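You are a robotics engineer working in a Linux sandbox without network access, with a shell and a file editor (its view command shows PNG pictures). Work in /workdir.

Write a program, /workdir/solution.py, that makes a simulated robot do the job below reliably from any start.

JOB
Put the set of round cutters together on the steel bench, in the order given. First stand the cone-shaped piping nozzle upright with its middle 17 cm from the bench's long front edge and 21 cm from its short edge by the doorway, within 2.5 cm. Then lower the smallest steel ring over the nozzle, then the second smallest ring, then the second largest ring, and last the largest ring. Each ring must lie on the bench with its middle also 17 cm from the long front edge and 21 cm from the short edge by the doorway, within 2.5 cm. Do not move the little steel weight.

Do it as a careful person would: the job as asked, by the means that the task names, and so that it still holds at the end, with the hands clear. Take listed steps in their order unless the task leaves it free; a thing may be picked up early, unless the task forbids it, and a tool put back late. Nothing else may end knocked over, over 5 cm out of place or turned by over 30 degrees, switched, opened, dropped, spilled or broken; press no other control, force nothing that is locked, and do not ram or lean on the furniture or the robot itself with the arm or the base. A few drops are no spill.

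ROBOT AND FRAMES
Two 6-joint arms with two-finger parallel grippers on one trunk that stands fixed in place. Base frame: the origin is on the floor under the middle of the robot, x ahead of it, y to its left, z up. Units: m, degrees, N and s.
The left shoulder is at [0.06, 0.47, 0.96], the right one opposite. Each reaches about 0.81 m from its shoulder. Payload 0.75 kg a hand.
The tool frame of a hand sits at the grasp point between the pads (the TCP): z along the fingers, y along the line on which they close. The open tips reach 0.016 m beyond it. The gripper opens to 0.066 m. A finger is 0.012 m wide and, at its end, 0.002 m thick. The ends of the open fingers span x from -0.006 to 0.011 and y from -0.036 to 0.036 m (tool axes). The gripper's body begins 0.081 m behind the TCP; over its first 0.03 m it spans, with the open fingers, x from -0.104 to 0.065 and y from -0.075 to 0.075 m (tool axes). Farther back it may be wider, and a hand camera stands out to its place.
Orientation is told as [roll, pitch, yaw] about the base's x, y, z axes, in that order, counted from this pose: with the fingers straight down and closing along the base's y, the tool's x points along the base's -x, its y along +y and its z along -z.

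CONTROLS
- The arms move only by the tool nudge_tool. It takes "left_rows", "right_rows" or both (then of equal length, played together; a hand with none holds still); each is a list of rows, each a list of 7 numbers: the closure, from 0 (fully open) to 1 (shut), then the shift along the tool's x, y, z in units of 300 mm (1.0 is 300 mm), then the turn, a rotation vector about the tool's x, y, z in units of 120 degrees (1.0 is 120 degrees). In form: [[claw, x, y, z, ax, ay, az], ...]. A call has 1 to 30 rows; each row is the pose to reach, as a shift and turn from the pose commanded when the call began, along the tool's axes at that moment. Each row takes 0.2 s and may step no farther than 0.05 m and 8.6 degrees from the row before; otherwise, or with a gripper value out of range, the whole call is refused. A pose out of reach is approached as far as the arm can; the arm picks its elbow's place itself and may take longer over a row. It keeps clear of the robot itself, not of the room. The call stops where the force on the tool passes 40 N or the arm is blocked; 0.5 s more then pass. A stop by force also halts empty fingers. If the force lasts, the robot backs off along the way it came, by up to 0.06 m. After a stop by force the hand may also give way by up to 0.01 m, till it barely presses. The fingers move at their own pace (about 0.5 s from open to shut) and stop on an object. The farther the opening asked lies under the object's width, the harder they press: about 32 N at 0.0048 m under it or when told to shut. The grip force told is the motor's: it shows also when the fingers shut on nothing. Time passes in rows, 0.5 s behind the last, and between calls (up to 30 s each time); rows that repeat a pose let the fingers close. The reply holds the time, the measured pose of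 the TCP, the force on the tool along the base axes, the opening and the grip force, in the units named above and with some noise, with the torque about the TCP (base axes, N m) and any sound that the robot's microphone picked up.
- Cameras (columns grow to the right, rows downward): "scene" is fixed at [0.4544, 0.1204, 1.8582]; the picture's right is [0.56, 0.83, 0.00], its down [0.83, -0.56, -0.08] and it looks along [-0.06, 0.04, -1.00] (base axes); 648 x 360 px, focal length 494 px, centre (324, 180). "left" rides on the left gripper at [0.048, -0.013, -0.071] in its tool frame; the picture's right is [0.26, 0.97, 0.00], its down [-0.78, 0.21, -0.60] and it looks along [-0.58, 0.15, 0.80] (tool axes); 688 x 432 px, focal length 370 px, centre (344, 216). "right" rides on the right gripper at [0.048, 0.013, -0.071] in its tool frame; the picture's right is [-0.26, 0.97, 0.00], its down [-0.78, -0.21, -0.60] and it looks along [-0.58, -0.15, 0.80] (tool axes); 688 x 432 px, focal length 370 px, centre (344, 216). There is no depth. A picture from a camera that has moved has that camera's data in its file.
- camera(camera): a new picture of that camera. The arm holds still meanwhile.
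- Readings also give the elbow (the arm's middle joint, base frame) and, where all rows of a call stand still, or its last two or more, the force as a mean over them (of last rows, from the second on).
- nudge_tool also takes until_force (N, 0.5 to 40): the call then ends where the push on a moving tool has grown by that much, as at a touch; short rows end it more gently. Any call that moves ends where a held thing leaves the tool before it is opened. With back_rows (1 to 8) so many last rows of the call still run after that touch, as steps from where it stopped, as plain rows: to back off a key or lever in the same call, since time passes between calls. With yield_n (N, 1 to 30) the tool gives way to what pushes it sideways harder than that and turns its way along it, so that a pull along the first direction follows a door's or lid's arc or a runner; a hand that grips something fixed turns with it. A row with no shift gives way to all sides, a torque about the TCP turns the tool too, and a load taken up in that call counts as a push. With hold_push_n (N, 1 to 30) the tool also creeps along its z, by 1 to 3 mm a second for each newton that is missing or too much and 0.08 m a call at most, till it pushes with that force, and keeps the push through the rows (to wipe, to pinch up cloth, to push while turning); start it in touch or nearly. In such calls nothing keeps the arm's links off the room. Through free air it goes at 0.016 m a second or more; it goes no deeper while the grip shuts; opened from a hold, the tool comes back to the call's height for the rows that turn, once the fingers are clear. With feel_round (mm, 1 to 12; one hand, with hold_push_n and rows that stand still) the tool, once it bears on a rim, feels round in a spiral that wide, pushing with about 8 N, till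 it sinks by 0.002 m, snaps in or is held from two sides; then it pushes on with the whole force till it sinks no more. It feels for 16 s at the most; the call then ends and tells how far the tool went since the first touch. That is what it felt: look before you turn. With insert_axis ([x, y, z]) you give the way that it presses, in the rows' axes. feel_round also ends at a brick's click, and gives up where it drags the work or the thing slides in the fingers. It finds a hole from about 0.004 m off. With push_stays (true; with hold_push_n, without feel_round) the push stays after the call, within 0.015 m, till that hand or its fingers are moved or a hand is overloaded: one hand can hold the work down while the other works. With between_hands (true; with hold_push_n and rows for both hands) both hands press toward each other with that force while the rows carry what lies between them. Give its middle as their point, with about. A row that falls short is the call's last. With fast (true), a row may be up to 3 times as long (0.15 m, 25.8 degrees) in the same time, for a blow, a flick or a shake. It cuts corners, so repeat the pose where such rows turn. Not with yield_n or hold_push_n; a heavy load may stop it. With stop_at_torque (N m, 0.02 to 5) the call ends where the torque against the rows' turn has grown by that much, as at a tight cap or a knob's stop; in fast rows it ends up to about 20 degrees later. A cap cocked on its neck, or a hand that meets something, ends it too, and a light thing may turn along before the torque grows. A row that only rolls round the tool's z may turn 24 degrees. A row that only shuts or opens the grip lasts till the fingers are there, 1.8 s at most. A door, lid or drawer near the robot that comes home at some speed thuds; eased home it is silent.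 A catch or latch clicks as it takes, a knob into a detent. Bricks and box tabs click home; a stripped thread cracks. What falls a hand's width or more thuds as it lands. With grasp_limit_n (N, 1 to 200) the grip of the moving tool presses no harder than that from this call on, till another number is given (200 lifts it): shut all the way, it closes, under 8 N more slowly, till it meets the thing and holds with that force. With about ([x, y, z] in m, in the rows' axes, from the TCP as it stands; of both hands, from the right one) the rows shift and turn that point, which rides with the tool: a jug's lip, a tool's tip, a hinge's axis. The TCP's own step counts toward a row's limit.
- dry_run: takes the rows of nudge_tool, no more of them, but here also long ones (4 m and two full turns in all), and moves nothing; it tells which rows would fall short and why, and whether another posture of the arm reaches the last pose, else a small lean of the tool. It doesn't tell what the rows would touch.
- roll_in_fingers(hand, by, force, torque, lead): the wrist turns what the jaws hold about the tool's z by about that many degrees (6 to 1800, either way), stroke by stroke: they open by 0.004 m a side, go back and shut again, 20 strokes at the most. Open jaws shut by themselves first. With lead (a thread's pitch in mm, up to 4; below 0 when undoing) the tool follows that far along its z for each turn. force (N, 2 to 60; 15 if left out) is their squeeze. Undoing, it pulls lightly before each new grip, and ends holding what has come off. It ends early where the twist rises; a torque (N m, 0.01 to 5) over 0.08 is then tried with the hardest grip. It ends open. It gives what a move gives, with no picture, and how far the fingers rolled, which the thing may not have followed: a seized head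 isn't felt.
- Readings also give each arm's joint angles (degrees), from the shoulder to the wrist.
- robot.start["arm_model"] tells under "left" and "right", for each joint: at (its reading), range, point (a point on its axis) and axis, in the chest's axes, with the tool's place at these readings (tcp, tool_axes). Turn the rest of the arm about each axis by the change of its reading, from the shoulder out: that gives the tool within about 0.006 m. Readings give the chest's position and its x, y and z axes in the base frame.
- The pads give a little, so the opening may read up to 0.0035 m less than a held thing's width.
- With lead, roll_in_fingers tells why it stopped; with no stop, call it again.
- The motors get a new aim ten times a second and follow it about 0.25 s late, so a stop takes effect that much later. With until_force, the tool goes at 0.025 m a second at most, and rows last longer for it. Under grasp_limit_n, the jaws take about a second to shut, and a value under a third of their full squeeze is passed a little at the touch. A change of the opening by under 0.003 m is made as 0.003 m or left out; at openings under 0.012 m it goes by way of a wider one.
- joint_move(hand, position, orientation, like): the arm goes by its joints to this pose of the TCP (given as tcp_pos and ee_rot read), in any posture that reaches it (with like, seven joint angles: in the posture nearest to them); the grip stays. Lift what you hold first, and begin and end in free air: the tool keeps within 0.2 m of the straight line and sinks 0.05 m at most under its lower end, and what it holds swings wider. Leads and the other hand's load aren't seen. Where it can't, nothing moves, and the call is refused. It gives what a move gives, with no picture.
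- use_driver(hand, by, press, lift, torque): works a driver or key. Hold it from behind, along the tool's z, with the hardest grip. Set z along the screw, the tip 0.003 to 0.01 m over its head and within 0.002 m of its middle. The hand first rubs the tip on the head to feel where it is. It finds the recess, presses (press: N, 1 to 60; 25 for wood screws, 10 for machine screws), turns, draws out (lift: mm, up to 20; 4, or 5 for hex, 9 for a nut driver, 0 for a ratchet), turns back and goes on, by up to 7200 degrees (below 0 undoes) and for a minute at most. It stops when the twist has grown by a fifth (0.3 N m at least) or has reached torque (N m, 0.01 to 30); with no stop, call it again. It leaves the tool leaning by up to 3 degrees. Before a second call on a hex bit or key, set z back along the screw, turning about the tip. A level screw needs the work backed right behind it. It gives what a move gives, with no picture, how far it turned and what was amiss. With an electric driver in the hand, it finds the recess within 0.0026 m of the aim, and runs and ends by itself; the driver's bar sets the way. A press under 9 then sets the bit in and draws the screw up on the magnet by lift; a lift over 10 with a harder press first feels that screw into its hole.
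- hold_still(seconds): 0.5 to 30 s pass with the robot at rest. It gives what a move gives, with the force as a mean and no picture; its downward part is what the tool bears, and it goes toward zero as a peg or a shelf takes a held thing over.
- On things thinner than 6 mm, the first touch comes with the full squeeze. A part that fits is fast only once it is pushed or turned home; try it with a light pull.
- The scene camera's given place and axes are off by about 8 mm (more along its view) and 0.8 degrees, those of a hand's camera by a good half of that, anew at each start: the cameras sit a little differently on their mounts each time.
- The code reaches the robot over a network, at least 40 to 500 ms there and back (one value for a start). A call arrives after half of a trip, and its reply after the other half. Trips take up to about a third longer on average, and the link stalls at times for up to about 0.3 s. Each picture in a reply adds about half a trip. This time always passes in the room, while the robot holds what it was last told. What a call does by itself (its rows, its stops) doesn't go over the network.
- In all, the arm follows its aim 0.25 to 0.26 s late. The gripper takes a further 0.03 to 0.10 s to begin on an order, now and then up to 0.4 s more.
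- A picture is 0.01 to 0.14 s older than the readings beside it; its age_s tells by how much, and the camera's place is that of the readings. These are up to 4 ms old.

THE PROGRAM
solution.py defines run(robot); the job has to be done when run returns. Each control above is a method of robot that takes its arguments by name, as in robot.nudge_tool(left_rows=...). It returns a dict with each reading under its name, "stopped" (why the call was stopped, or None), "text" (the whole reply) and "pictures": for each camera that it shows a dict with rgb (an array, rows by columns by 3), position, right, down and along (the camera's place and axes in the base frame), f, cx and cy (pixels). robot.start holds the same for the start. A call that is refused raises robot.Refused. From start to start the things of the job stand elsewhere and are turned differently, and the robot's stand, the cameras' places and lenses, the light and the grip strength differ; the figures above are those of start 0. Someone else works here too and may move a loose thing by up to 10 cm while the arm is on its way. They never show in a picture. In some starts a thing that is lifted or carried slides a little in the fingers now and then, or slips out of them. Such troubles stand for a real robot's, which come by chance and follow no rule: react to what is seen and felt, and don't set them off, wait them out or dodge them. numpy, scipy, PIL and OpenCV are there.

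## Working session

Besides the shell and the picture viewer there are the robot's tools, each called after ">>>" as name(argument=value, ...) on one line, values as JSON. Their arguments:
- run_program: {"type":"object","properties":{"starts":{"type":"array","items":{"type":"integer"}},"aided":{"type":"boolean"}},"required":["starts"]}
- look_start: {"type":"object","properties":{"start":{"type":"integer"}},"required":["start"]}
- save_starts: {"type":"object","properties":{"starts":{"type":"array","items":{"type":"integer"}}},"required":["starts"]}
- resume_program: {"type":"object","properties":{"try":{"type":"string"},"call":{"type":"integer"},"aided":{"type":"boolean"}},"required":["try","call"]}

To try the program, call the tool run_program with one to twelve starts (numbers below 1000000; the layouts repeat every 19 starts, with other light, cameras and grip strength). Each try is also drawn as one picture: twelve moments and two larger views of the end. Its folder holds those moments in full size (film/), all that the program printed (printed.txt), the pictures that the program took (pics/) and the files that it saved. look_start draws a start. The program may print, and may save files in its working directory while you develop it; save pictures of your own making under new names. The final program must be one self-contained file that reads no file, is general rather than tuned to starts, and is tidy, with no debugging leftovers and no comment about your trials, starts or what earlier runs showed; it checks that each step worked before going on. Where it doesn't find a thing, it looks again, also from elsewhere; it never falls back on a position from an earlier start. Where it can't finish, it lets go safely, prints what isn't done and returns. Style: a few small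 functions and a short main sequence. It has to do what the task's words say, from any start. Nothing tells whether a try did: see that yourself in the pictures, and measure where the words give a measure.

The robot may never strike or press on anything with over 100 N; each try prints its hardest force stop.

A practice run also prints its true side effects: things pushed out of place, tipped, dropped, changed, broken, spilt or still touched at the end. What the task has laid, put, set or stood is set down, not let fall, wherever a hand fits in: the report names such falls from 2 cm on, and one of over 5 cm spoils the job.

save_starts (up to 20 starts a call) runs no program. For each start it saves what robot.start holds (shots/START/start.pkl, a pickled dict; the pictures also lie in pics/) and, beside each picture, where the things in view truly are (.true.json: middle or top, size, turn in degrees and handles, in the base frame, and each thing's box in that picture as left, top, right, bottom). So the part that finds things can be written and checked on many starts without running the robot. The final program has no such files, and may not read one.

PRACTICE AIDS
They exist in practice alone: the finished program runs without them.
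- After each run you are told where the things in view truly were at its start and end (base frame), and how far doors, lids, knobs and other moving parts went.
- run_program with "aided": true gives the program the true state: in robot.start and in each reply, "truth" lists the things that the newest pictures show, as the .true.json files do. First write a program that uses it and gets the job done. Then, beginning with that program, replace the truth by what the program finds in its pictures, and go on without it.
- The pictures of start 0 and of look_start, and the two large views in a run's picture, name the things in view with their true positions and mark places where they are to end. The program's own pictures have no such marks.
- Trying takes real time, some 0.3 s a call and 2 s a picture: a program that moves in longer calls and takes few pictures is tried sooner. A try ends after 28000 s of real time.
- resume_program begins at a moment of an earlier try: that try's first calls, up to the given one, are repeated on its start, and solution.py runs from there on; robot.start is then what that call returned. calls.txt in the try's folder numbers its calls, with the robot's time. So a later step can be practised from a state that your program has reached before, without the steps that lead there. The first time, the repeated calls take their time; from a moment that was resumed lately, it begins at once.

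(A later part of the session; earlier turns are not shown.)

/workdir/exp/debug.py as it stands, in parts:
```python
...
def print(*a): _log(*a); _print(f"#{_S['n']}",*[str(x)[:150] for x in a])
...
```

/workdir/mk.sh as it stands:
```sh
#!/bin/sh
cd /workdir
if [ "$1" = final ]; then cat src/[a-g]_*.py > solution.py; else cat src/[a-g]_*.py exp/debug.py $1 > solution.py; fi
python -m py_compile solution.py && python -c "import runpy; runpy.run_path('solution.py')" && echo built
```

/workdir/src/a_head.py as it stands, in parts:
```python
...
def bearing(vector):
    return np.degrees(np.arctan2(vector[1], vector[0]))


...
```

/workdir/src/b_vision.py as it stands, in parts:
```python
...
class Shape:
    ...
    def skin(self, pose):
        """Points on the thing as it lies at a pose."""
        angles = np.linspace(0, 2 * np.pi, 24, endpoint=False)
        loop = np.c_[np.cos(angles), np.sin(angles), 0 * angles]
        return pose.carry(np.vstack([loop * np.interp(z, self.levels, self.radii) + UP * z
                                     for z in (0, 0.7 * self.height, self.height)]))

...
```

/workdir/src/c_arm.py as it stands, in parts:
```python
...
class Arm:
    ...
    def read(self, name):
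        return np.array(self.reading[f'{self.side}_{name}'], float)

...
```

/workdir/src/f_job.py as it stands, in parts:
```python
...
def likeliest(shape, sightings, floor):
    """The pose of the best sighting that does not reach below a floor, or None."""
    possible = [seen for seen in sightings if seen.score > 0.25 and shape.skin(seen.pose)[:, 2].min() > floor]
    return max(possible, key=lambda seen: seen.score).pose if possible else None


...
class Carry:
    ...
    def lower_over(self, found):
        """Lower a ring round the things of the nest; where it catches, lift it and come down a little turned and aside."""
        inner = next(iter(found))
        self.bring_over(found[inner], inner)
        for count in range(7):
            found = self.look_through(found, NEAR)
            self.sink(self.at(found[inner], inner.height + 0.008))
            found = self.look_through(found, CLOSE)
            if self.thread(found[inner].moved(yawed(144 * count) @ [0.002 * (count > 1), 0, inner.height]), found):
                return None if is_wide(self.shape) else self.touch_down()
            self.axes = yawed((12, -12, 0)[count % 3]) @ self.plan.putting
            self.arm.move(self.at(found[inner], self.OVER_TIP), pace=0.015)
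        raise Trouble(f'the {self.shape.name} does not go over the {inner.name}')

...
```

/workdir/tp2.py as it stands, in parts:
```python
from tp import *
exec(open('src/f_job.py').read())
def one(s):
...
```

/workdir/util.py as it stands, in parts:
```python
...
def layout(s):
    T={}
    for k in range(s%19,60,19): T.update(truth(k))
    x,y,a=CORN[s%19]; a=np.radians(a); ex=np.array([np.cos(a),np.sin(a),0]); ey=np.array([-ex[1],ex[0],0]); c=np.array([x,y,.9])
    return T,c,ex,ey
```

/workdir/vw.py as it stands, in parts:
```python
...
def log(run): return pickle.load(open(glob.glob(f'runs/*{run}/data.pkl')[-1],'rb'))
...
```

>>> run_program(starts=[1,3,4,7], aided=true)

```text
start 1: the program ran to its end; ended at 457 s after 201 calls; force stops 0; side effects: none; picture: runs/020_start1/film.png
truly, at the start (base frame, m): star piping nozzle middle [0.513, 0.316, 0.921], turned -28.0 degrees; main bench top [1.039, 0.403, 0.9], turned -45.0 degrees; pastry ring middle [0.554, 0.179, 0.915], turned -152.0 degrees; pastry ring middle [0.383, 0.171, 0.915], turned -45.0 degrees; pastry ring middle [0.44, 0.086, 0.915], turned 116.0 degrees; pastry ring middle [0.361, 0.038, 0.915], turned 136.0 degrees; bench scraper middle [0.586, 0.054, 0.911], turned -55.0 degrees; test weight middle [0.652, 0.369, 0.913], turned -45.0 degrees
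truly, at the end (base frame, m): star piping nozzle middle [0.485, 0.174, 0.921], turned -27.0 degrees; main bench top [1.039, 0.403, 0.9], turned -45.0 degrees; pastry ring middle [0.491, 0.176, 0.915], turned -160.0 degrees; pastry ring middle [0.491, 0.176, 0.915], turned -46.0 degrees; pastry ring middle [0.491, 0.177, 0.915], turned 136.0 degrees; pastry ring middle [0.491, 0.177, 0.915], turned 146.0 degrees
#3 PLAN nozzle l +5/0 s0.0
#25 PLAN 44 mm  l -20/0 s0.8
#50 THREAD 44 True [ -0.2   0.6 -19. ]
#63 PLAN 54 mm  l -15/0 s0.5
#88 THREAD 54 True [  0.9   1.2 -18.6]
#98 PLAN 64 mm  l -20/1 s0.8
#121 THREAD 64 False [ 1.4 -0.1  0.1]
#131 THREAD 64 False [ 0.9 -1.8  0.7]
#140 THREAD 64 False [ 0.7 -0.2  0.7]
#148 THREAD 64 False [ 1.2 -0.3  0.3]
#160 THREAD 64 True [ -1.4   0.3 -18.1]
#167 PLAN 74 mm  l -15/1 s0.5
#191 THREAD 74 True [  0.5   1.1 -17.2]
#201 Done.
#201 real 1433 pics 44

start 3: the program ran to its end; ended at 562 s after 238 calls; force stops 0; side effects: none; picture: runs/020_start3/film.png
truly, at the start (base frame, m): star piping nozzle middle [0.513, 0.388, 0.921], turned 108.0 degrees; pastry ring middle [0.491, 0.152, 0.915], turned -164.0 degrees; pastry ring middle [0.379, 0.154, 0.915], turned 38.0 degrees; pastry ring middle [0.448, 0.076, 0.915], turned -45.0 degrees; pastry ring middle [0.349, 0.046, 0.915], turned 46.0 degrees; test weight middle [0.631, 0.359, 0.913], turned -45.0 degrees; bench scraper middle [0.566, 0.044, 0.911], turned -55.0 degrees
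truly, at the end (base frame, m): star piping nozzle middle [0.44, 0.202, 0.921], turned 108.0 degrees; pastry ring middle [0.442, 0.203, 0.915], turned 145.0 degrees; pastry ring middle [0.442, 0.204, 0.915], turned 25.0 degrees; pastry ring middle [0.442, 0.205, 0.915], turned -50.0 degrees; pastry ring middle [0.442, 0.204, 0.915], turned 60.0 degrees
#3 PLAN nozzle l +0/0 s0.0
#5 PLAN nozzle l +75/0 s7.9 lean 97>0
#9 Trouble: the nozzle is not where it seemed to be
#11 PLAN nozzle l +75/0 s7.9 lean 97>0
#15 Trouble: the nozzle is not where it seemed to be
#17 PLAN nozzle l +0/0 s0.0
#39 PLAN nozzle l +0/0 s0.0
#61 PLAN 44 mm  l -15/0 s0.8
#86 THREAD 44 True [ -0.1   0.3 -19.6]
#97 PLAN 54 mm  l -10/0 s0.2
#123 THREAD 54 True [ -0.1   0.3 -19. ]
#133 PLAN 64 mm  l -20/1 s0.7
#160 THREAD 64 True [  0.2   0.7 -17.6]
#168 PLAN 74 mm  l -15/1 s0.5
#190 THREAD 74 False [-0.4 -3.8 -1.3]
#200 THREAD 74 False [ 0.5 -1.9 -9.3]
#208 THREAD 74 False [ 1.1 -1.4  0.9]
#216 THREAD 74 False [ 0.3 -1.3  0.4]
#228 THREAD 74 True [  0.6   1.4 -15.4]
#238 Done.
#238 real 1716 pics 52

start 4: the program ran to its end; ended at 393 s after 172 calls; force stops 0; side effects: none; picture: runs/020_start4/film.png
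truly, at the start (base frame, m): star piping nozzle middle [0.58, 0.024, 0.921], turned 96.0 degrees; main bench top [1.02, -0.3, 0.9], turned -90.0 degrees; pastry ring middle [0.633, -0.154, 0.915], turned -129.0 degrees; pastry ring middle [0.37, -0.057, 0.915], turned -90.0 degrees; pastry ring middle [0.37, -0.177, 0.915], turned -90.0 degrees; pastry ring middle [0.305, -0.117, 0.915], turned -90.0 degrees; bench scraper middle [0.431, -0.283, 0.911], turned -100.0 degrees; dome bonbon mould middle [0.44, -0.487, 0.912], turned 180.0 degrees; mixing bowl middle [0.64, -0.337, 0.938], turned 180.0 degrees
truly, at the end (base frame, m): star piping nozzle middle [0.465, -0.071, 0.921], turned 67.0 degrees; main bench top [1.02, -0.3, 0.9], turned -90.0 degrees; pastry ring middle [0.465, -0.073, 0.915], turned -163.0 degrees; pastry ring middle [0.466, -0.074, 0.915], turned -87.0 degrees; pastry ring middle [0.467, -0.076, 0.915], turned -48.0 degrees; pastry ring middle [0.467, -0.075, 0.915], turned -114.0 degrees; dome bonbon mould middle [0.44, -0.487, 0.912], turned 180.0 degrees; bench scraper middle [0.431, -0.283, 0.911], turned -100.0 degrees; rubber spatula middle [0.507, -0.636, 0.906], turned -176.0 degrees; mixing bowl middle [0.64, -0.337, 0.938], turned 180.0 degrees
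#3 PLAN nozzle l +45/0 s3.3
#24 PLAN 44 mm  r -35/0 s2.6
#48 THREAD 44 True [  0.1   0.6 -18.2]
#61 PLAN 54 mm  r -20/0 s0.8
#88 THREAD 54 True [  0.1  -1.5 -22.3]
#99 PLAN 64 mm  r -20/-1 s1.0
#125 THREAD 64 True [  0.4   0.6 -20. ]
#133 PLAN 74 mm  r -20/-1 s0.8
#159 THREAD 74 True [ -1.   -0.3 -20.1]
#172 Done.
#172 real 1180 pics 36

start 7: the program ran to its end; ended at 473 s after 216 calls; force stops 0; side effects: none; picture: runs/020_start7/film.png
truly, at the start (base frame, m): star piping nozzle middle [0.586, 0.319, 0.921], turned 99.0 degrees; pastry ring middle [0.513, 0.107, 0.915], turned 97.0 degrees; pastry ring middle [0.354, 0.099, 0.915], turned -45.0 degrees; pastry ring middle [0.438, 0.014, 0.915], turned -45.0 degrees; pastry ring middle [0.35, 0.011, 0.915], turned -45.0 degrees; test weight middle [0.622, 0.297, 0.913], turned -45.0 degrees; bench scraper middle [0.556, -0.018, 0.911], turned -55.0 degrees
truly, at the end (base frame, m): star piping nozzle middle [0.447, 0.142, 0.921], turned 85.0 degrees; pastry ring middle [0.449, 0.142, 0.915], turned 97.0 degrees; pastry ring middle [0.45, 0.141, 0.915], turned -32.0 degrees; pastry ring middle [0.451, 0.141, 0.915], turned -42.0 degrees; pastry ring middle [0.451, 0.141, 0.915], turned -12.0 degrees
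#3 PLAN nozzle l +15/0 s0.2
#26 PLAN 44 mm  l -25/0 s1.0
#51 THREAD 44 True [ -0.7   0.3 -19.4]
#63 PLAN 54 mm  l -10/0 s0.3
#89 THREAD 54 True [ -0.1  -0.2 -20.6]
#99 PLAN 64 mm  l -25/1 s1.6
#125 THREAD 64 True [  0.1   0.  -18.2]
#133 PLAN 74 mm  l -15/1 s0.6
#148 Trouble: the left arm stopped in row 5 (left hand): the held thing left the tool; the commanded pose is now the measured one
#151 PLAN 74 mm  l -25/1 s1.3
#165 Trouble: the left arm stopped in row 5 (left hand): the held thing left the tool; the commanded pose is now the measured one
#168 PLAN 74 mm  l -15/1 s1.6
#194 THREAD 74 False [ 1.2 -1.1  0.3]
#206 THREAD 74 True [  0.4  -0.6 -18.6]
#216 Done.
#216 real 1463 pics 44
```

```bash
cd /workdir && ls runs | tail -5 && python - <<'E'
from util import *
for s,ps in {1:[(.485,.174),(.491,.177)],3:[(.44,.202),(.442,.205)],4:[(.465,-.071),(.467,-.076)],7:[(.447,.142),(.451,.141)]}.items():
    T,c,ex,ey=layout(s); g=c+.17*ex+.21*ey; print(s,g[:2].round(3),[round(1000*np.linalg.norm(np.array(p)-g[:2]),1) for p in ps])
E
for s in 1 3 4 7; do echo "== $s"; grep -E "TRUE|THREAD|SURVEY" runs/020_start$s/log.txt | awk '/TRUE/{last=$0; next} /THREAD/{print last; print; next} /SURVEY/{print substr($0,1,60)}' | cut -c1-170; done
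```

```text
019_start9
020_start1
020_start3
020_start4
020_start7
1 [0.481 0.169] [np.float64(6.4), np.float64(12.9)]
3 [0.446 0.204] [np.float64(6.1), np.float64(3.8)]
4 [ 0.46 -0.07] [np.float64(5.1), np.float64(9.2)]
7 [0.446 0.134] [np.float64(7.8), np.float64(8.6)]
== 1
SURVEY goal [464.7 174.4] nest off [0. 0.] {'54': [366, 174]
SURVEY goal [464.7 174.4] nest off [1.3 3.6] {'54': [366, 17

THREAD 44 True [ -0.2   0.6 -19. ]
SURVEY goal [464.7 174.4] nest off [1.3 3.6] {'54': [366, 17
      foot [0.  1.9 7.7] askew 0.4 TRUE [0. 2. 8.] ERR [ 0.  -0.4 -0.3] tilt 0
THREAD 54 True [  0.9   1.2 -18.6]
SURVEY goal [464.7 174.4] nest off [3.3 5.6] {'64': [422, 90
      foot [-1.8  0.1 10.6] askew 1.2 TRUE [-1.  0. 10.] ERR [-1.1  0.   0.6] tilt 1
THREAD 64 False [ 1.4 -0.1  0.1]
      foot [1.  0.4 7.8] askew 1.1 TRUE [1. 2. 6.] ERR [-0.3 -1.8  1.8] tilt 1
THREAD 64 False [ 0.9 -1.8  0.7]
      foot [ 0.7 -0.4  8.7] askew 0.4 TRUE [1. 0. 8.] ERR [-0.6 -0.   0.7] tilt 0
THREAD 64 False [ 0.7 -0.2  0.7]
      foot [-0.2 -0.1  7.8] askew 0.8 TRUE [0. 0. 7.] ERR [-0.6  0.1  0.8] tilt 0
THREAD 64 False [ 1.2 -0.3  0.3]
      foot [-0.5  0.4  7.2] askew 0.9 TRUE [0. 1. 5.] ERR [-0.7 -0.5  2.2] tilt 0
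THREAD 64 True [ -1.4   0.3 -18.1]
SURVEY goal [464.7 174.4] nest off [7.3 3.6] {'74': [346, 44
      foot [-3.1  2.   6. ] askew 1.6 TRUE [-2.  2.  5.] ERR [-1.5  0.   1. ] tilt 0
THREAD 74 True [  0.5   1.1 -17.2]
SURVEY goal [464.7 174.4] nest off [7.3 5.6] {} [[806, -66],
== 3
SURVEY goal [452.5 182.2] nest off [0. 0.] {'54': [388, 132]
SURVEY goal [452.5 182.2] nest off [0. 0.] {'44': [502, 132]
SURVEY goal [452.5 182.2] nest off [0. 0.] {'54': [388, 132]
SURVEY goal [452.5 182.2] nest off [ 1.5 -8.2] {'54': [388, 
SURVEY goal [452.5 182.2] nest off [0. 0.] {'44': [502, 132]
SURVEY goal [452.5 182.2] nest off [-0.5 -2.2] {'44': [502, 

THREAD 44 True [ -0.1   0.3 -19.6]
SURVEY goal [452.5 182.2] nest off [-2.5  1.8] {'54': [388, 
      foot [-0.7 -0.1  7.8] askew 1.0 TRUE [-1.  0.  8.] ERR [ 0.4 -0.2 -0.2] tilt 0
THREAD 54 True [ -0.1   0.3 -19. ]
SURVEY goal [452.5 182.2] nest off [-4.5  1.8] {'74': [358, 
      foot [-0.2 -0.4  6.9] askew 0.4 TRUE [ 0. -1.  6.] ERR [-0.2  0.6  0.9] tilt 1
THREAD 64 True [  0.2   0.7 -17.6]
SURVEY goal [452.5 182.2] nest off [-4.5 -0.2] {'74': [358, 
      foot [-0.4  0.4  8.5] askew 1.0 TRUE [-1.  0.  8.] ERR [0.5 0.8 0.5] tilt 0
THREAD 74 False [-0.4 -3.8 -1.3]
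      foot [-0.1  1.1  7.4] askew 2.6 TRUE [0. 1. 7.] ERR [-0.3 -0.2  0.4] tilt 3
THREAD 74 False [ 0.5 -1.9 -9.3]
      foot [-1.3 -0.5  7.5] askew 1.4 TRUE [-1. -2.  7.] ERR [-0.8  1.7  0.5] tilt 2
THREAD 74 False [ 1.1 -1.4  0.9]
      foot [1.  0.1 9. ] askew 0.5 TRUE [1. 1. 9.] ERR [-0.6 -0.5 -0. ] tilt 2
THREAD 74 False [ 0.3 -1.3  0.4]
      foot [-0.3 -0.2  7.9] askew 2.0 TRUE [-1. -1.  7.] ERR [0.1 0.5 0.9] tilt 2
THREAD 74 True [  0.6   1.4 -15.4]
SURVEY goal [452.5 182.2] nest off [-4.5  3.8] {} [[724, -13
== 4
SURVEY goal [458.1 -71.8] nest off [0. 0.] {'64': [364, -176
SURVEY goal [458.1 -71.8] nest off [ 1.9 -0.2] {'64': [364, 

THREAD 44 True [  0.1   0.6 -18.2]
SURVEY goal [458.1 -71.8] nest off [-0.1 -0.2] {'64': [364, 
      foot [ 0.3  0.8 10.5] askew 0.6 TRUE [ 0.  1. 11.] ERR [ 0.4 -0.3 -0.5] tilt 0
THREAD 54 True [  0.1  -1.5 -22.3]
SURVEY goal [458.1 -71.8] nest off [-0.1 -2.2] {'74': [300, 
      foot [ 0.9 -0.5  9.1] askew 1.8 TRUE [ 2. -1.  9.] ERR [-1.1  0.5  0.1] tilt 2
THREAD 64 True [  0.4   0.6 -20. ]
SURVEY goal [458.1 -71.8] nest off [-0.1 -2.2] {'74': [300, 
      foot [-0.5 -0.   7.5] askew 1.4 TRUE [ 0. -1.  7.] ERR [-0.5  0.9  0.5] tilt 1
THREAD 74 True [ -1.   -0.3 -20.1]
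SURVEY goal [458.1 -71.8] nest off [ 1.9 -6.2] {} [[694, -11
== 7
SURVEY goal [451.  148.3] nest off [0. 0.] {'74': [352, 22],
SURVEY goal [451.  148.3] nest off [1.  3.7] {'74': [352, 22

THREAD 44 True [ -0.7   0.3 -19.4]
SURVEY goal [451.  148.3] nest off [-1.   3.7] {'74': [352, 
      foot [-0.8  0.   7.9] askew 0.6 TRUE [0. 0. 8.] ERR [-0.7 -0.  -0.1] tilt 0
THREAD 54 True [ -0.1  -0.2 -20.6]
SURVEY goal [451.  148.3] nest off [1.  3.7] {'74': [352, 22
      foot [-0.3  1.   8.6] askew 1.8 TRUE [-1.  1.  8.] ERR [ 0.4 -0.3  0.6] tilt 2
THREAD 64 True [  0.1   0.  -18.2]
SURVEY goal [451.  148.3] nest off [1.  3.7] {'74': [352, 22
SURVEY goal [451.  148.3] nest off [1.  3.7] {'74': [348, 24
SURVEY goal [451.  148.3] nest off [1.  3.7] {'74': [318, 12
      foot [-0.6  0.   8.2] askew 1.5 TRUE [0. 0. 8.] ERR [-0.4  0.1  0.2] tilt 1
THREAD 74 False [ 1.2 -1.1  0.3]
      foot [-0.   0.8  9.1] askew 0.6 TRUE [0. 0. 8.] ERR [0.1 0.5 1.1] tilt 1
THREAD 74 True [  0.4  -0.6 -18.6]
SURVEY goal [451.  148.3] nest off [3.  1.7] {} [[630, 304],
```

```bash
cd /workdir && sed -n 1,75p runs/020_start3/log.txt | cut -c1-170
```

```text
   joint_move left None [6.6, -32.2, 0.0, 114.3, -0.1, 98.8, 0.6]
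   joint_move right None [5.9, -32.2, 0.0, 114.2, 0.1, 99.1, 0.2]
SURVEY goal [452.5 182.2] nest off [0. 0.] {'54': [388, 132], '44': [502, 132], '74': [358, 22], '64': [458, 54]} [[522, 372], [724, -138], [754, -172], [722, -72]] t 36 
PLAN nozzle l +0/0 s0.0
    [522. 372. 900.] [452.5 182.2] offset [0. 0. 0.] twist [0. 0. 0.]
 #4 l inspect z105 err [-0.3  0.7 -0.6] 0.3 F [2 0 6] o66.0
   pic0 nozzle sup 0.00 share 0.00 d [ -1.9 -65.8   1.1] [ 0.5 -0.3  9.7] lean 1 inspect
   pic0 nozzle sup 0.91 share 0.30 d [ -5.8 -76.4   0.9] [ -4.2 -28.7  -6.2] lean 97 seek
   pic0 weight sup 0.00 share 0.00 d [0. 0. 0.] [0. 0. 0.] lean 0 is_weight
   pic0 nozzle sup 0.91 share 0.29 d [-0. -0. -0.] [-0.1  0.   0.1] lean 97 is_weight
PLAN nozzle l +75/0 s7.9 lean 97>0
    [516.2 316.2 913.2] [452.5 182.2] offset [0. 0. 0.] twist [0. 0. 0.]
 #6 l inspect z108 err [-0.1 -0.5 -0. ] 0.4 F [-1 -1  6] o66.0
   pic1 nozzle sup 0.00 share 0.00 d [-63.7 -14.2  -4.2] [ 0.  -3.2 -5.1] lean 97 inspect
 #8 l inspect z153 err [-1.1 -0.9 -1.1] 0.4 F [-23   3  -9] o66.0
   pic2 nozzle sup 0.00 share 0.00 d [-52.8 -41.1  -3.2] [-3.4  6.5 -9.5] lean 93 inspect
Trouble: the nozzle is not where it seemed to be
 #10 l park z190 err [-1.6  0.9  1.8] 1.1 F [10 -1  4] o66.0
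SURVEY goal [452.5 182.2] nest off [0. 0.] {'44': [502, 132], '54': [388, 132], '74': [358, 22], '64': [458, 54]} [[462, 366], [724, -138], [754, -172], [722, -72]] t 173
PLAN nozzle l +75/0 s7.9 lean 97>0
    [516.2 316.2 913.2] [452.5 182.2] offset [0. 0. 0.] twist [0. 0. 0.]
 #12 l inspect z108 err [ 0.8 -1.7 -2.6] 0.6 F [ 2 -2  6] o66.0
   pic3 nozzle sup 0.00 share 0.00 d [-66.4 -24.8   5.1] [ 1.5 21.9 -0.1] lean 97 inspect
 #14 l inspect z153 err [-1.  -1.4 -0.3] 0.1 F [-23   4 -10] o66.0
   pic4 nozzle sup 0.00 share 0.00 d [-50.7 -19.5   0.3] [-1.1  0.3 -1. ] lean 96 inspect
Trouble: the nozzle is not where it seemed to be
 #16 l park z190 err [-1.1  0.8  1.7] 0.5 F [10 -2  5] o66.0
SURVEY goal [452.5 182.2] nest off [0. 0.] {'54': [388, 132], '44': [502, 132], '74': [358, 22], '64': [458, 54]} [[462, 366], [724, -138], [754, -172], [722, -72]] t 262
PLAN nozzle l +0/0 s0.0
    [462. 366. 900.] [452.5 182.2] offset [0. 0. 0.] twist [0. 0. 0.]
 #18 l inspect z105 err [ 0.2 -0.2 -0. ] 0.2 F [2 1 6] o66.0
   pic5 nozzle sup 0.82 share 1.00 d [-13.   16.9  -0.2] [-0.   1.5 15.3] lean 1 inspect
   pic5 weight sup 0.51 share 1.00 d [-1.4 -0.4 -0.9] [ 1.2 -0.3 -0. ] lean 1 is_weight
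   pic5 nozzle sup 0.82 share 1.00 d [-0.  0.  0.] [0. 0. 0.] lean 2 is_weight
 #21 l take z74 err [0.3 1.4 1.5] 0.2 F [1 0 7] o42.0
 #22 l take z59 err [ 0.3  0.1 -0.5] 0.2 F [1 1 6] o42.0
   pic6 nozzle sup 0.79 share 1.00 d [ 0.3  1.2 -1.2] [-0.1  0.7  1.3] lean 1 take
 #24 l take z28 err [-0.7 -0.1 -0.4] 0.4 F [0 0 6] o42.0
 #26 l take z67 err [ 0.2  0.2 -2.3] 0.4 F [ 1 -1 -9] o17.9
 #27 l set_down z68 err [ 0.2  0.8 -0.2] 0.2 F [-19   2  -5] o17.9
   pic7 nozzle sup 0.79 share 0.85 d [ 0.8  0.6 -1.4] [ 0.1  0.5 -0.7] lean 1 check
   pic7 nozzle sup 0.79 share 0.84 d [ 0.8  0.6 -1.5] [ 0.2  0.6 -0.8] lean 1 check
 #29 l set_down z46 err [-0.8 -1.1  0.2] 0.2 F [3 1 5] o17.9
 #30 l sink z41 err [-0.2 -0.  -0.1] 0.1 F [ 2 -1  6] o17.9
 #31 l sink z36 err [-0.6 -0.3 -2.1] 0.4 F [-3  0  3] o17.9
 #32 l sink z29 err [ 0.  -0.2 -0.5] 0.1 F [5 0 4] o17.9
 #33 l sink z23 err [ 0.2 -0.1  4.9] 0.4 F [-1 -1 12] o17.9
 #35 l let_go z73 err [ 0.   0.6 -2.8] 0.4 F [ 1  0 -9] o41.8
 #37 l park z190 err [-1.1 -1.   2.7] 0.7 F [10 -1  5] o66.0
SURVEY goal [452.5 182.2] nest off [ 1.5 -8.2] {'54': [388, 132], '44': [502, 132], '74': [358, 22], '64': [458, 54]} [[724, -138], [754, -172], [722, -72]] t 403 call 38
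SURVEY goal [452.5 182.2] nest off [0. 0.] {'44': [502, 132], '54': [388, 132], '74': [360, 22], '64': [458, 54]} [[454, 174], [724, -138], [754, -172], [722, -72]] t 420
PLAN nozzle l +0/0 s0.0
    [454. 174. 900.] [452.5 182.2] offset [-10.3  17.3   0.3] twist [ 0.6 -1.4  0. ]
 #40 l inspect z105 err [ 0.9 -0.3 -0.5] 0.1 F [1 0 6] o66.0
   pic8 nozzle sup 0.79 share 1.00 d [-3.9  6.1 -0.1] [-0.4  0.6 14.3] lean 1 inspect
   pic8 weight sup 0.51 share 1.00 d [-2.2  0.3  2.7] [-0.5  0.5  0. ] lean 1 is_weight
   pic8 nozzle sup 0.79 share 1.00 d [-0.1  0.   0.2] [ 0.  -0.   0.1] lean 1 is_weight
 #43 l take z74 err [-0.4  0.   1. ] 0.2 F [3 0 7] o41.8
 #44 l take z59 err [0.6 0.8 0.2] 0.2 F [1 1 5] o41.8
   pic9 nozzle sup 0.78 share 1.00 d [ 0.3  1.4 -1.4] [0.1 0.6 1.4] lean 1 take
 #46 l take z28 err [-0.4 -0.1 -0.3] 0.0 F [ 2 -1  7] o41.8
 #48 l take z67 err [ 0.2  0.3 -3.4] 0.3 F [ 1  1 -8] o18.2
 #49 l set_down z69 err [ 0.9 -1.   0.3] 0.1 F [21 -1  1] o18.2
   pic10 nozzle sup 0.82 share 0.82 d [ 1.   1.  -0.1] [-0.1  0.3 -1.6] lean 1 check
   pic10 nozzle sup 0.82 share 0.82 d [1. 1. 0.] [-0.2  0.3 -1.6] lean 1 check
 #51 l set_down z45 err [-1.7 -0.  -3.9] 0.4 F [-13   0  -2] o18.2
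 #52 l set_down z45 err [-0.  -0.4 -1.1] 0.2 F [-17  -1  -4] o18.2
 #53 l sink z39 err [-0.  -0.1  0.4] 0.2 F [3 0 6] o18.2
 #54 l sink z34 err [-0.5 -0.2 -1.9] 0.3 F [-10   0   1] o18.2
 #55 l sink z27 err [-0.3 -0.1 -0.1] 0.2 F [5 1 9] o18.2
 #56 l sink z22 err [ 0.3 -0.   5.1] 0.5 F [ 9  0 17] o18.2
 #58 l let_go z73 err [-0.8  0.4 -2.7] 0.5 F [ 1  0 -8] o42.2
 #60 l park z190 err [-2.5  1.   3. ] 0.8 F [9 0 3] o66.0
SURVEY goal [452.5 182.2] nest off [-0.5 -2.2] {'44': [502, 132], '54': [386, 132], '74': [358, 22], '64': [458, 54]} [[724, -138], [754, -172], [722, -72]] t 567 call 61
PLAN 44 mm  l -15/0 s0.8
```

```bash
cd /workdir && awk '/PLAN 64/{p=1} /PLAN 74/{p=0} p' runs/020_start1/log.txt | grep -vE "Nest|check$|read_nest" | cut -c1-120 | sed -n 8,80p; echo; awk '/PLAN 74/{p=1} p' runs/020_start3/log.txt | grep -vE "Nest|check$|read_nest" | cut -c1-120 | sed -n 10,85p
```

```text
 #107 l take z35 err [-1.6 -1.1 -1.8] 0.3 F [1 2 6] o27.9
 #108 l take z35 err [ 0.1 -0.9 -0.3] 0.2 F [-17  -2  -1] o27.9
 #110 l take z75 err [-0.1  0.1 -3.3] 0.5 F [ 2  0 -9] o1.8
 #111 l bring_over z91 err [-0.6 -0.3  0.7] 0.2 F [ 3 -1 -9] o1.8
 #113 l bring_over z91 err [-1.8  3.9 -2.1] 0.4 F [13  2 -3] o1.8
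      foot [ 1.9  5.6 23.9] askew 0.7 TRUE [ 1.  6. 25.] ERR [ 0.7 -0.6 -1.1] tilt 1
      foot [ 1.7  5.7 24. ] askew 0.7 TRUE [ 1.  6. 25.] ERR [ 0.5 -0.4 -1. ] tilt 1
 #115 l sink z84 err [-0.7  0.7  1.1] 0.1 F [2 2 5] o1.8
 #116 l sink z80 err [-0.1 -0.1  1.1] 0.2 F [1 1 6] o1.8
 #117 l sink z76 err [-0.4 -1.3 -1.8] 0.1 F [-5  0  3] o1.8
      foot [-1.2 -0.1 10.2] askew 1.2 TRUE [-1.  0. 10.] ERR [-0.5 -0.1  0.2] tilt 1
      foot [-1.8  0.1 10.6] askew 1.2 TRUE [-1.  0. 10.] ERR [-1.1  0.   0.6] tilt 1
 #119 l sink z69 err [-0.9 -1.4  0.9] 0.2 F [ 2 -1  6] o1.8
 #120 l sink z65 err [ 0.3  1.1 -1. ] 0.2 F [ 0 -1  5] o1.8
 #121 l sink z59 err [0.9 0.8 4.3] 0.7 F [11  5 16] o1.8
THREAD 64 False [ 1.4 -0.1  0.1]
 #122 l lower_over z89 err [ 1.  -0.7 -0.6] 0.4 F [ 4  2 -9] o1.8
      foot [ 0.3 -0.7 25. ] askew 1.2 TRUE [ 1.  0. 25.] ERR [-1.2 -0.8  0. ] tilt 1
      foot [ 0.5 -0.5 25.2] askew 1.2 TRUE [ 1.  0. 25.] ERR [-1.  -0.6  0.2] tilt 1
 #124 l sink z84 err [-0.4  0.3  1. ] 0.2 F [-14  -1  -4] o1.8
 #125 l sink z80 err [0.  0.5 0.9] 0.4 F [0 0 6] o1.8
 #126 l sink z76 err [ 0.8 -0.7 -0.8] 0.3 F [1 0 5] o1.8
 #127 l sink z72 err [-0.1  0.1 -0.7] 0.1 F [2 0 5] o1.8
      foot [0.6 1.2 6.6] askew 1.1 TRUE [1. 2. 6.] ERR [-0.8 -0.9  0.6] tilt 1
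      foot [1.  0.4 7.8] askew 1.1 TRUE [1. 2. 6.] ERR [-0.3 -1.8  1.8] tilt 1
 #129 l sink z66 err [0.5 0.7 0.4] 0.3 F [1 2 6] o1.8
 #130 l sink z61 err [1.5 0.1 2.7] 0.3 F [ 8  2 13] o1.8
 #131 l sink z59 err [ 1.3 -0.9  4.5] 1.0 F [ 4  1 14] o1.8
THREAD 64 False [ 0.9 -1.8  0.7]
 #132 l lower_over z89 err [-0.2 -0.1 -4.6] 0.7 F [-17  -3  -4] o1.8
      foot [ 0.9  0.2 21.5] askew 1.7 TRUE [ 0.  3. 22.] ERR [ 0.5 -2.4 -0.5] tilt 1
      foot [-0.2  1.9 22.2] askew 1.7 TRUE [ 0.  3. 22.] ERR [-0.6 -0.7  0.2] tilt 1
 #134 l sink z80 err [ 0.4 -0.4  0.2] 0.2 F [2 0 5] o1.8
 #135 l sink z75 err [-0.5 -0.5 -0.5] 0.3 F [3 1 6] o1.8
 #136 l sink z70 err [ 0.4 -0.2  0.8] 0.2 F [2 2 5] o1.8
      foot [ 0.7 -0.5  8.6] askew 0.4 TRUE [1. 0. 8.] ERR [-0.6 -0.1  0.6] tilt 0
      foot [ 0.7 -0.4  8.7] askew 0.4 TRUE [1. 0. 8.] ERR [-0.6 -0.   0.7] tilt 0
 #138 l sink z66 err [-1.1  0.7  0.5] 0.3 F [2 1 6] o1.8
 #139 l sink z62 err [0.2 0.3 1.6] 0.4 F [-16   0   3] o1.8
 #140 l sink z58 err [0.5 0.1 4.9] 0.3 F [ 1  3 15] o1.8
THREAD 64 False [ 0.7 -0.2  0.7]
 #141 l lower_over z88 err [-1.2  0.6 -4.7] 0.6 F [17  3 -1] o1.8
      foot [-0.7  1.2 20.5] askew 1.4 TRUE [-1.  2. 20.] ERR [-0.1 -0.7  0.5] tilt 0
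      foot [-0.8  1.2 20.5] askew 1.4 TRUE [-1.  2. 20.] ERR [-0.1 -0.7  0.5] tilt 0
 #143 l sink z79 err [0.5 0.4 1.3] 0.3 F [1 0 6] o1.8
 #144 l sink z75 err [-0.4 -0.7 -0.2] 0.1 F [0 1 5] o1.8
 #145 l sink z71 err [-0.6 -0.7 -0.1] 0.1 F [3 0 6] o1.8
      foot [-0.2 -0.3  7.5] askew 0.8 TRUE [0. 0. 7.] ERR [-0.6 -0.1  0.5] tilt 0
      foot [-0.2 -0.1  7.8] askew 0.8 TRUE [0. 0. 7.] ERR [-0.6  0.1  0.8] tilt 0
 #147 l sink z66 err [-0.9  0.7 -0.8] 0.1 F [2 0 5] o1.8
 #148 l sink z60 err [0.8 0.5 3.1] 0.4 F [ 1  1 14] o1.8
THREAD 64 False [ 1.2 -0.3  0.3]
 #149 l lower_over z89 err [-0.9  0.  -2.7] 0.2 F [ 9  1 -4] o1.8
      foot [-0.4 -0.  22.8] askew 0.7 TRUE [-1.  1. 22.] ERR [ 0.  -0.9  0.8] tilt 0
      foot [-0.4 -0.1 22.8] askew 0.7 TRUE [-1.  1. 22.] ERR [ 0.  -1.   0.8] tilt 0
 #151 l sink z81 err [-1.4 -0.5  1.1] 0.3 F [1 0 6] o1.8
 #152 l sink z78 err [-0.1 -0.4 -0.7] 0.1 F [-7 -1  2] o1.8
 #153 l sink z72 err [-0.7 -0.1 -2.5] 0.3 F [-1 -1  4] o1.8
      foot [-0.1  0.3  6.6] askew 0.9 TRUE [0. 1. 5.] ERR [-0.3 -0.7  1.6] tilt 0
      foot [-0.5  0.4  7.2] askew 0.9 TRUE [0. 1. 5.] ERR [-0.7 -0.5  2.2] tilt 0
 #155 l sink z64 err [-1.2 -0.4 -2.7] 0.4 F [4 1 6] o1.8
 #156 l sink z57 err [-0.1 -0.9 -0.5] 0.3 F [0 0 6] o1.8
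 #157 l sink z51 err [0.  1.1 0.7] 0.5 F [2 1 5] o1.8
 #158 l sink z47 err [0.2 0.5 1.5] 0.3 F [0 0 6] o1.8
 #159 l sink z44 err [-1.3 -0.6  0.1] 0.0 F [1 1 6] o1.8
   pic33 64 mm ring sup 0.80 share 0.42 d [ 3.3  1.3 -2.2] [ 4.2 -7.1  0. ] lean 9 thread
THREAD 64 True [ -1.4   0.3 -18.1]
 #162 l let_go z90 err [-1.  -0.6 -1.7] 0.2 F [ 2 -1 -8] o13.6
 #164 l confirm z109 err [-0.9 -2.1  1.8] 0.3 F [2 1 6] o66.0
 #166 l park z190 err [-1.7 -0.7  2.9] 0.8 F [7 0 4] o66.0
SURVEY goal [464.7 174.4] nest off [7.3 3.6] {'74': [346, 44]} [[806, -66], [634, 370]] t 1176 call 167

 #180 l bring_over z93 err [-0.3  0.2 -0.1] 0.4 F [  1  -1 -10] o1.9
 #182 l bring_over z93 err [ 0.5  0.2 -1.6] 0.2 F [18  1  0] o1.9
      foot [ 1.7  1.7 23.7] askew 0.8 TRUE [ 1.  2. 24.] ERR [ 0.6  0.1 -0.3] tilt 0
      foot [ 1.2  2.2 24.2] askew 0.8 TRUE [ 1.  2. 24.] ERR [0.1 0.7 0.2] tilt 0
 #184 l sink z87 err [-0.5  0.3 -0.7] 0.3 F [3 2 6] o1.9
 #185 l sink z81 err [-0.2 -0.2 -0.6] 0.2 F [2 1 6] o1.9
 #186 l sink z75 err [-0.5  0.2  0.4] 0.2 F [2 1 5] o1.9
      foot [-0.4  0.3  8.5] askew 1.0 TRUE [-1.  0.  8.] ERR [0.4 0.8 0.5] tilt 0
      foot [-0.4  0.4  8.5] askew 1.0 TRUE [-1.  0.  8.] ERR [0.5 0.8 0.5] tilt 0
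 #188 l sink z71 err [ 0.3 -0.7 -0.4] 0.3 F [1 1 5] o1.9
 #189 l sink z65 err [ 0.6 -1.5  1.8] 0.7 F [ 8  0 12] o1.9
 #190 l sink z62 err [ 1.6 -2.9  3.5] 0.8 F [ 7  1 16] o1.9
THREAD 74 False [-0.4 -3.8 -1.3]
 #191 l lower_over z93 err [-1.6  2.7 -2.5] 0.7 F [  2   0 -10] o1.9
      foot [ 0.4  5.6 24.9] askew 5.0 TRUE [-1.  2. 24.] ERR [1.  2.5 0.8] tilt 6
      foot [-1.   3.4 24.4] askew 5.0 TRUE [-1.  2. 24.] ERR [-0.5  0.3  0.3] tilt 6
 #193 l sink z86 err [-1.  -0.2  0.9] 0.3 F [1 0 6] o1.9
 #194 l sink z82 err [-0.2  0.3 -0.4] 0.2 F [ 0 -1  5] o1.9
 #195 l sink z76 err [-0.4  0.6 -1.8] 0.2 F [2 2 6] o1.9
      foot [0.  1.1 7.2] askew 2.6 TRUE [0. 1. 7.] ERR [-0.2 -0.3  0.2] tilt 3
      foot [-0.1  1.1  7.4] askew 2.6 TRUE [0. 1. 7.] ERR [-0.3 -0.2  0.4] tilt 3
 #197 l sink z69 err [-0.8  0.4 -0.6] 0.5 F [1 0 7] o1.9
 #198 l sink z64 err [0.6 0.1 2.1] 0.2 F [ 3  2 10] o1.9
 #199 l sink z61 err [-0.6 -0.8 -2.2] 0.1 F [1 0 5] o1.9
 #200 l sink z54 err [ 1.1 -1.1  3.4] 0.6 F [-2 -2  8] o1.9
THREAD 74 False [ 0.5 -1.9 -9.3]
 #201 l lower_over z93 err [-0.4  1.1 -5.3] 0.8 F [-16  -3  -6] o1.9
      foot [ 2.8  2.6 20.6] askew 7.1 TRUE [ 0. -1. 20.] ERR [1.7 2.3 0.5] tilt 8
      foot [ 1.4  1.6 20.3] askew 7.1 TRUE [ 0. -1. 20.] ERR [0.3 1.4 0.2] tilt 8
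 #203 l sink z82 err [ 0.6  0.4 -0.6] 0.2 F [0 0 4] o1.9
 #204 l sink z77 err [0.1 0.3 0.7] 0.2 F [1 1 6] o1.9
 #205 l sink z74 err [-0.6 -0.6  0. ] 0.3 F [2 0 5] o1.9
      foot [-1.3 -0.4  7.5] askew 1.4 TRUE [-1. -2.  7.] ERR [-0.8  1.8  0.5] tilt 2
      foot [-1.3 -0.5  7.5] askew 1.4 TRUE [-1. -2.  7.] ERR [-0.8  1.7  0.5] tilt 2
 #207 l sink z69 err [-0.2  0.8 -1.9] 0.2 F [3 2 6] o1.9
 #208 l sink z62 err [ 1.3 -0.3  4.6] 0.8 F [ 0  1 10] o1.9
THREAD 74 False [ 1.1 -1.4  0.9]
 #209 l lower_over z92 err [-0.7 -1.2 -3.1] 0.5 F [14  3 -1] o1.9
      foot [-1.8 -0.7 22.3] askew 1.8 TRUE [-2. -1. 23.] ERR [-0.3  0.4 -0.7] tilt 2
      foot [-1.8 -0.6 22.6] askew 1.8 TRUE [-2. -1. 23.] ERR [-0.3  0.4 -0.4] tilt 2
 #211 l sink z84 err [-0.5 -0.3  0.8] 0.2 F [16  3  1] o1.9
 #212 l sink z80 err [0.  0.  0.4] 0.2 F [1 1 6] o1.9
 #213 l sink z76 err [-0.5  0.9 -0.3] 0.3 F [1 2 6] o1.9
      foot [1.  0.  8.6] askew 0.5 TRUE [1. 1. 9.] ERR [-0.6 -0.6 -0.5] tilt 2
      foot [1.  0.1 9. ] askew 0.5 TRUE [1. 1. 9.] ERR [-0.6 -0.5 -0. ] tilt 2
 #215 l sink z70 err [-0.   0.4 -1.6] 0.3 F [1 2 6] o1.9
 #216 l sink z64 err [ 0.8 -0.8  3. ] 0.3 F [ 6  3 13] o1.9
THREAD 74 False [ 0.3 -1.3  0.4]
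 #217 l lower_over z92 err [-1.3  0.3 -2.4] 0.3 F [17  4  1] o1.9
      foot [-0.5  0.7 23.6] askew 1.1 TRUE [-1.  0. 25.] ERR [-0.2  0.8 -1.4] tilt 2
      foot [-0.7  1.1 24. ] askew 1.1 TRUE [-1.  0. 25.] ERR [-0.4  1.2 -1. ] tilt 2
 #219 l sink z85 err [-1.1  0.8 -0.1] 0.3 F [-14  -2  -3] o1.9
 #220 l sink z80 err [0.1 0.3 0. ] 0.5 F [2 2 5] o1.9
 #221 l sink z75 err [-0.5 -0.5 -1.2] 0.2 F [-2 -2  4] o1.9
      foot [-0.3 -0.3  7.7] askew 2.0 TRUE [-1. -1.  7.] ERR [0.1 0.4 0.7] tilt 2
      foot [-0.3 -0.2  7.9] askew 2.0 TRUE [-1. -1.  7.] ERR [0.1 0.5 0.9] tilt 2
 #223 l sink z69 err [-0.4 -0.4 -0.5] 0.6 F [1 1 6] o1.9
 #224 l sink z63 err [ 1.3 -1.   0.5] 0.5 F [ 8  3 11] o1.9
 #225 l sink z59 err [ 0.2 -1.2  2.5] 0.6 F [ 3  0 10] o1.9
 #226 l sink z56 err [-1.2  1.1 -2. ] 0.5 F [1 1 5] o1.9
 #227 l sink z49 err [-0.3  1.4  0.6] 0.1 F [-2  2  8] o1.9
   pic49 74 mm ring sup 0.88 share 0.23 d [0.4 2.7 0.7] [ 5.5 -0.8  0.1] lean 7 thread
THREAD 74 True [  0.6   1.4 -15.4]
 #230 l let_go z93 err [-0.4 -0.7 -1.4] 0.3 F [ 1 -1 -9] o13.9
 #232 l confirm z112 err [-0.1  0.7  0.6] 0.4 F [1 2 5] o66.0
 #234 l park z190 err [-1.4 -0.1  3.1] 0.7 F [10 -1  5] o66.0
SURVEY goal [452.5 182.2] nest off [-4.5  3.8] {} [[724, -138], [754, -172], [722, -72]] t 1679 call 235
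 #238 l park z190 err [-0.9 -0.7  2.2] 0.8 F [ 9 -2  5] o66.0
Done.
real 1716 pics 52
```

```bash
cd /workdir && cat > ty.py <<'E'
from vw import *
import re
np.set_printoptions(precision=1,suppress=True)
key=lambda o:'r%d'%round(max(o['size'][:2])*1000) if o['name']=='pastry ring' else o['name']
for run in sys.argv[1:]:
    L=log(run); pic=None
    for l in open(glob.glob(f'runs/*{run}/log.txt')[-1]):
        m=re.match(r'\s+pic(\d+) .*follow_nest',l)
        if m: pic=int(m[1]); errs=[]
        m=re.search(r'ERR \[(.*?)\]',l)
        if m: e=np.array(m[1].split(),float)
        m=re.search(r'sink z\S+ err \[(.*?)\]',l)
        if m and pic is not None: errs.append(np.hypot(*np.array(m[1].split(),float)[:2]))
        m=re.match(r'THREAD (\d+) (\w+) \[(.*)\]',l)
        if m and m[1]!='44':
            d=L[pic]; T={key(o):o for o in d['truth']}; a,b=T['r'+m[1]],T['r%d'%(int(m[1])-10)]
            ty=bearing(d['tool'][1][:,1]); w=lambda x:(x+18)%36-18
            print(run[-7:],m[1],m[2][0],'rel yaw %+.0f'%w(a['yaw']-b['yaw']),'held-tool %+.0f'%w(a['yaw']-ty),'vis err',e,'steps',np.array(errs[:3]))
E
python ty.py 020_start1 020_start3 020_start4 020_start7
```

```text
_start1 54 T rel yaw +10 held-tool -16 vis err [ 0.  -0.4 -0.3] steps [0.4 1.3 1.3]
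_start1 64 F rel yaw +17 held-tool -14 vis err [-1.1  0.   0.6] steps [1.7 1.1 1.2]
_start1 64 F rel yaw -8 held-tool -14 vis err [-0.3 -1.8  1.8] steps [0.9 1.5 1.6]
_start1 64 F rel yaw +7 held-tool -14 vis err [-0.6 -0.   0.7] steps [1.3 0.4 0.5]
_start1 64 F rel yaw -17 held-tool -14 vis err [-0.6  0.1  0.8] steps [1.1 0.9]
_start1 64 T rel yaw -5 held-tool -14 vis err [-0.7 -0.5  2.2] steps [1.3 0.9 1.1]
_start1 74 T rel yaw +14 held-tool +5 vis err [-1.5  0.   1. ] steps [0.6 0.4 0.8]
_start3 54 T rel yaw -8 held-tool +13 vis err [ 0.4 -0.2 -0.2] steps [0.6 0.5 0.9]
_start3 64 T rel yaw -2 held-tool -7 vis err [-0.2  0.6  0.9] steps [1.2 0.8 0.5]
_start3 74 F rel yaw +11 held-tool -14 vis err [0.5 0.8 0.5] steps [0.8 1.6 3.3]
_start3 74 F rel yaw -13 held-tool -14 vis err [-0.3 -0.2  0.4] steps [0.9 0.6 1. ]
_start3 74 F rel yaw +1 held-tool -15 vis err [-0.8  1.7  0.5] steps [0.8 1.3]
_start3 74 F rel yaw +14 held-tool -14 vis err [-0.6 -0.5 -0. ] steps [0.4 1.1]
_start3 74 T rel yaw -11 held-tool -15 vis err [0.1 0.5 0.9] steps [0.6 1.6 1.2]
_start4 54 T rel yaw +3 held-tool +6 vis err [ 0.4 -0.3 -0.5] steps [1.  1.  0.5]
_start4 64 T rel yaw +7 held-tool -13 vis err [-1.1  0.5  0.1] steps [0.7 0.6 0.8]
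_start4 74 T rel yaw +12 held-tool -15 vis err [-0.5  0.9  0.5] steps [0.5 0.4 0.8]
_start7 54 T rel yaw +13 held-tool +11 vis err [-0.7 -0.  -0.1] steps [0.6 0.6 0.7]
_start7 64 T rel yaw -12 held-tool -5 vis err [ 0.4 -0.3  0.6] steps [0.7 0.6 1.3]
_start7 74 F rel yaw +13 held-tool +8 vis err [-0.4  0.1  0.2] steps [0.3 1.3 1.3]
_start7 74 T rel yaw -11 held-tool +8 vis err [0.1 0.5 1.1] steps [0.8 0.9 0.4]
```

```bash
cd /workdir && python - <<'E'
p='src/f_job.py'; s=open(p).read()
def rep(a,b):
    global s
    assert s.count(a)==1,(s.count(a),a); s=s.replace(a,b)
rep("possible = [seen for seen in sightings if seen.score > 0.25 and shape.skin(seen.pose)[:, 2].min() > floor]",
    "possible = [seen for seen in sightings if seen.score > 0.25 and seen.share > 0.5 and shape.skin(seen.pose)[:, 2].min() > floor]")
rep("[0.002 * (count > 1), 0, inner.height]","[0.0004 * count, 0, inner.height]")
open(p,'w').write(s)
E
./mk.sh
```

```text
built
```

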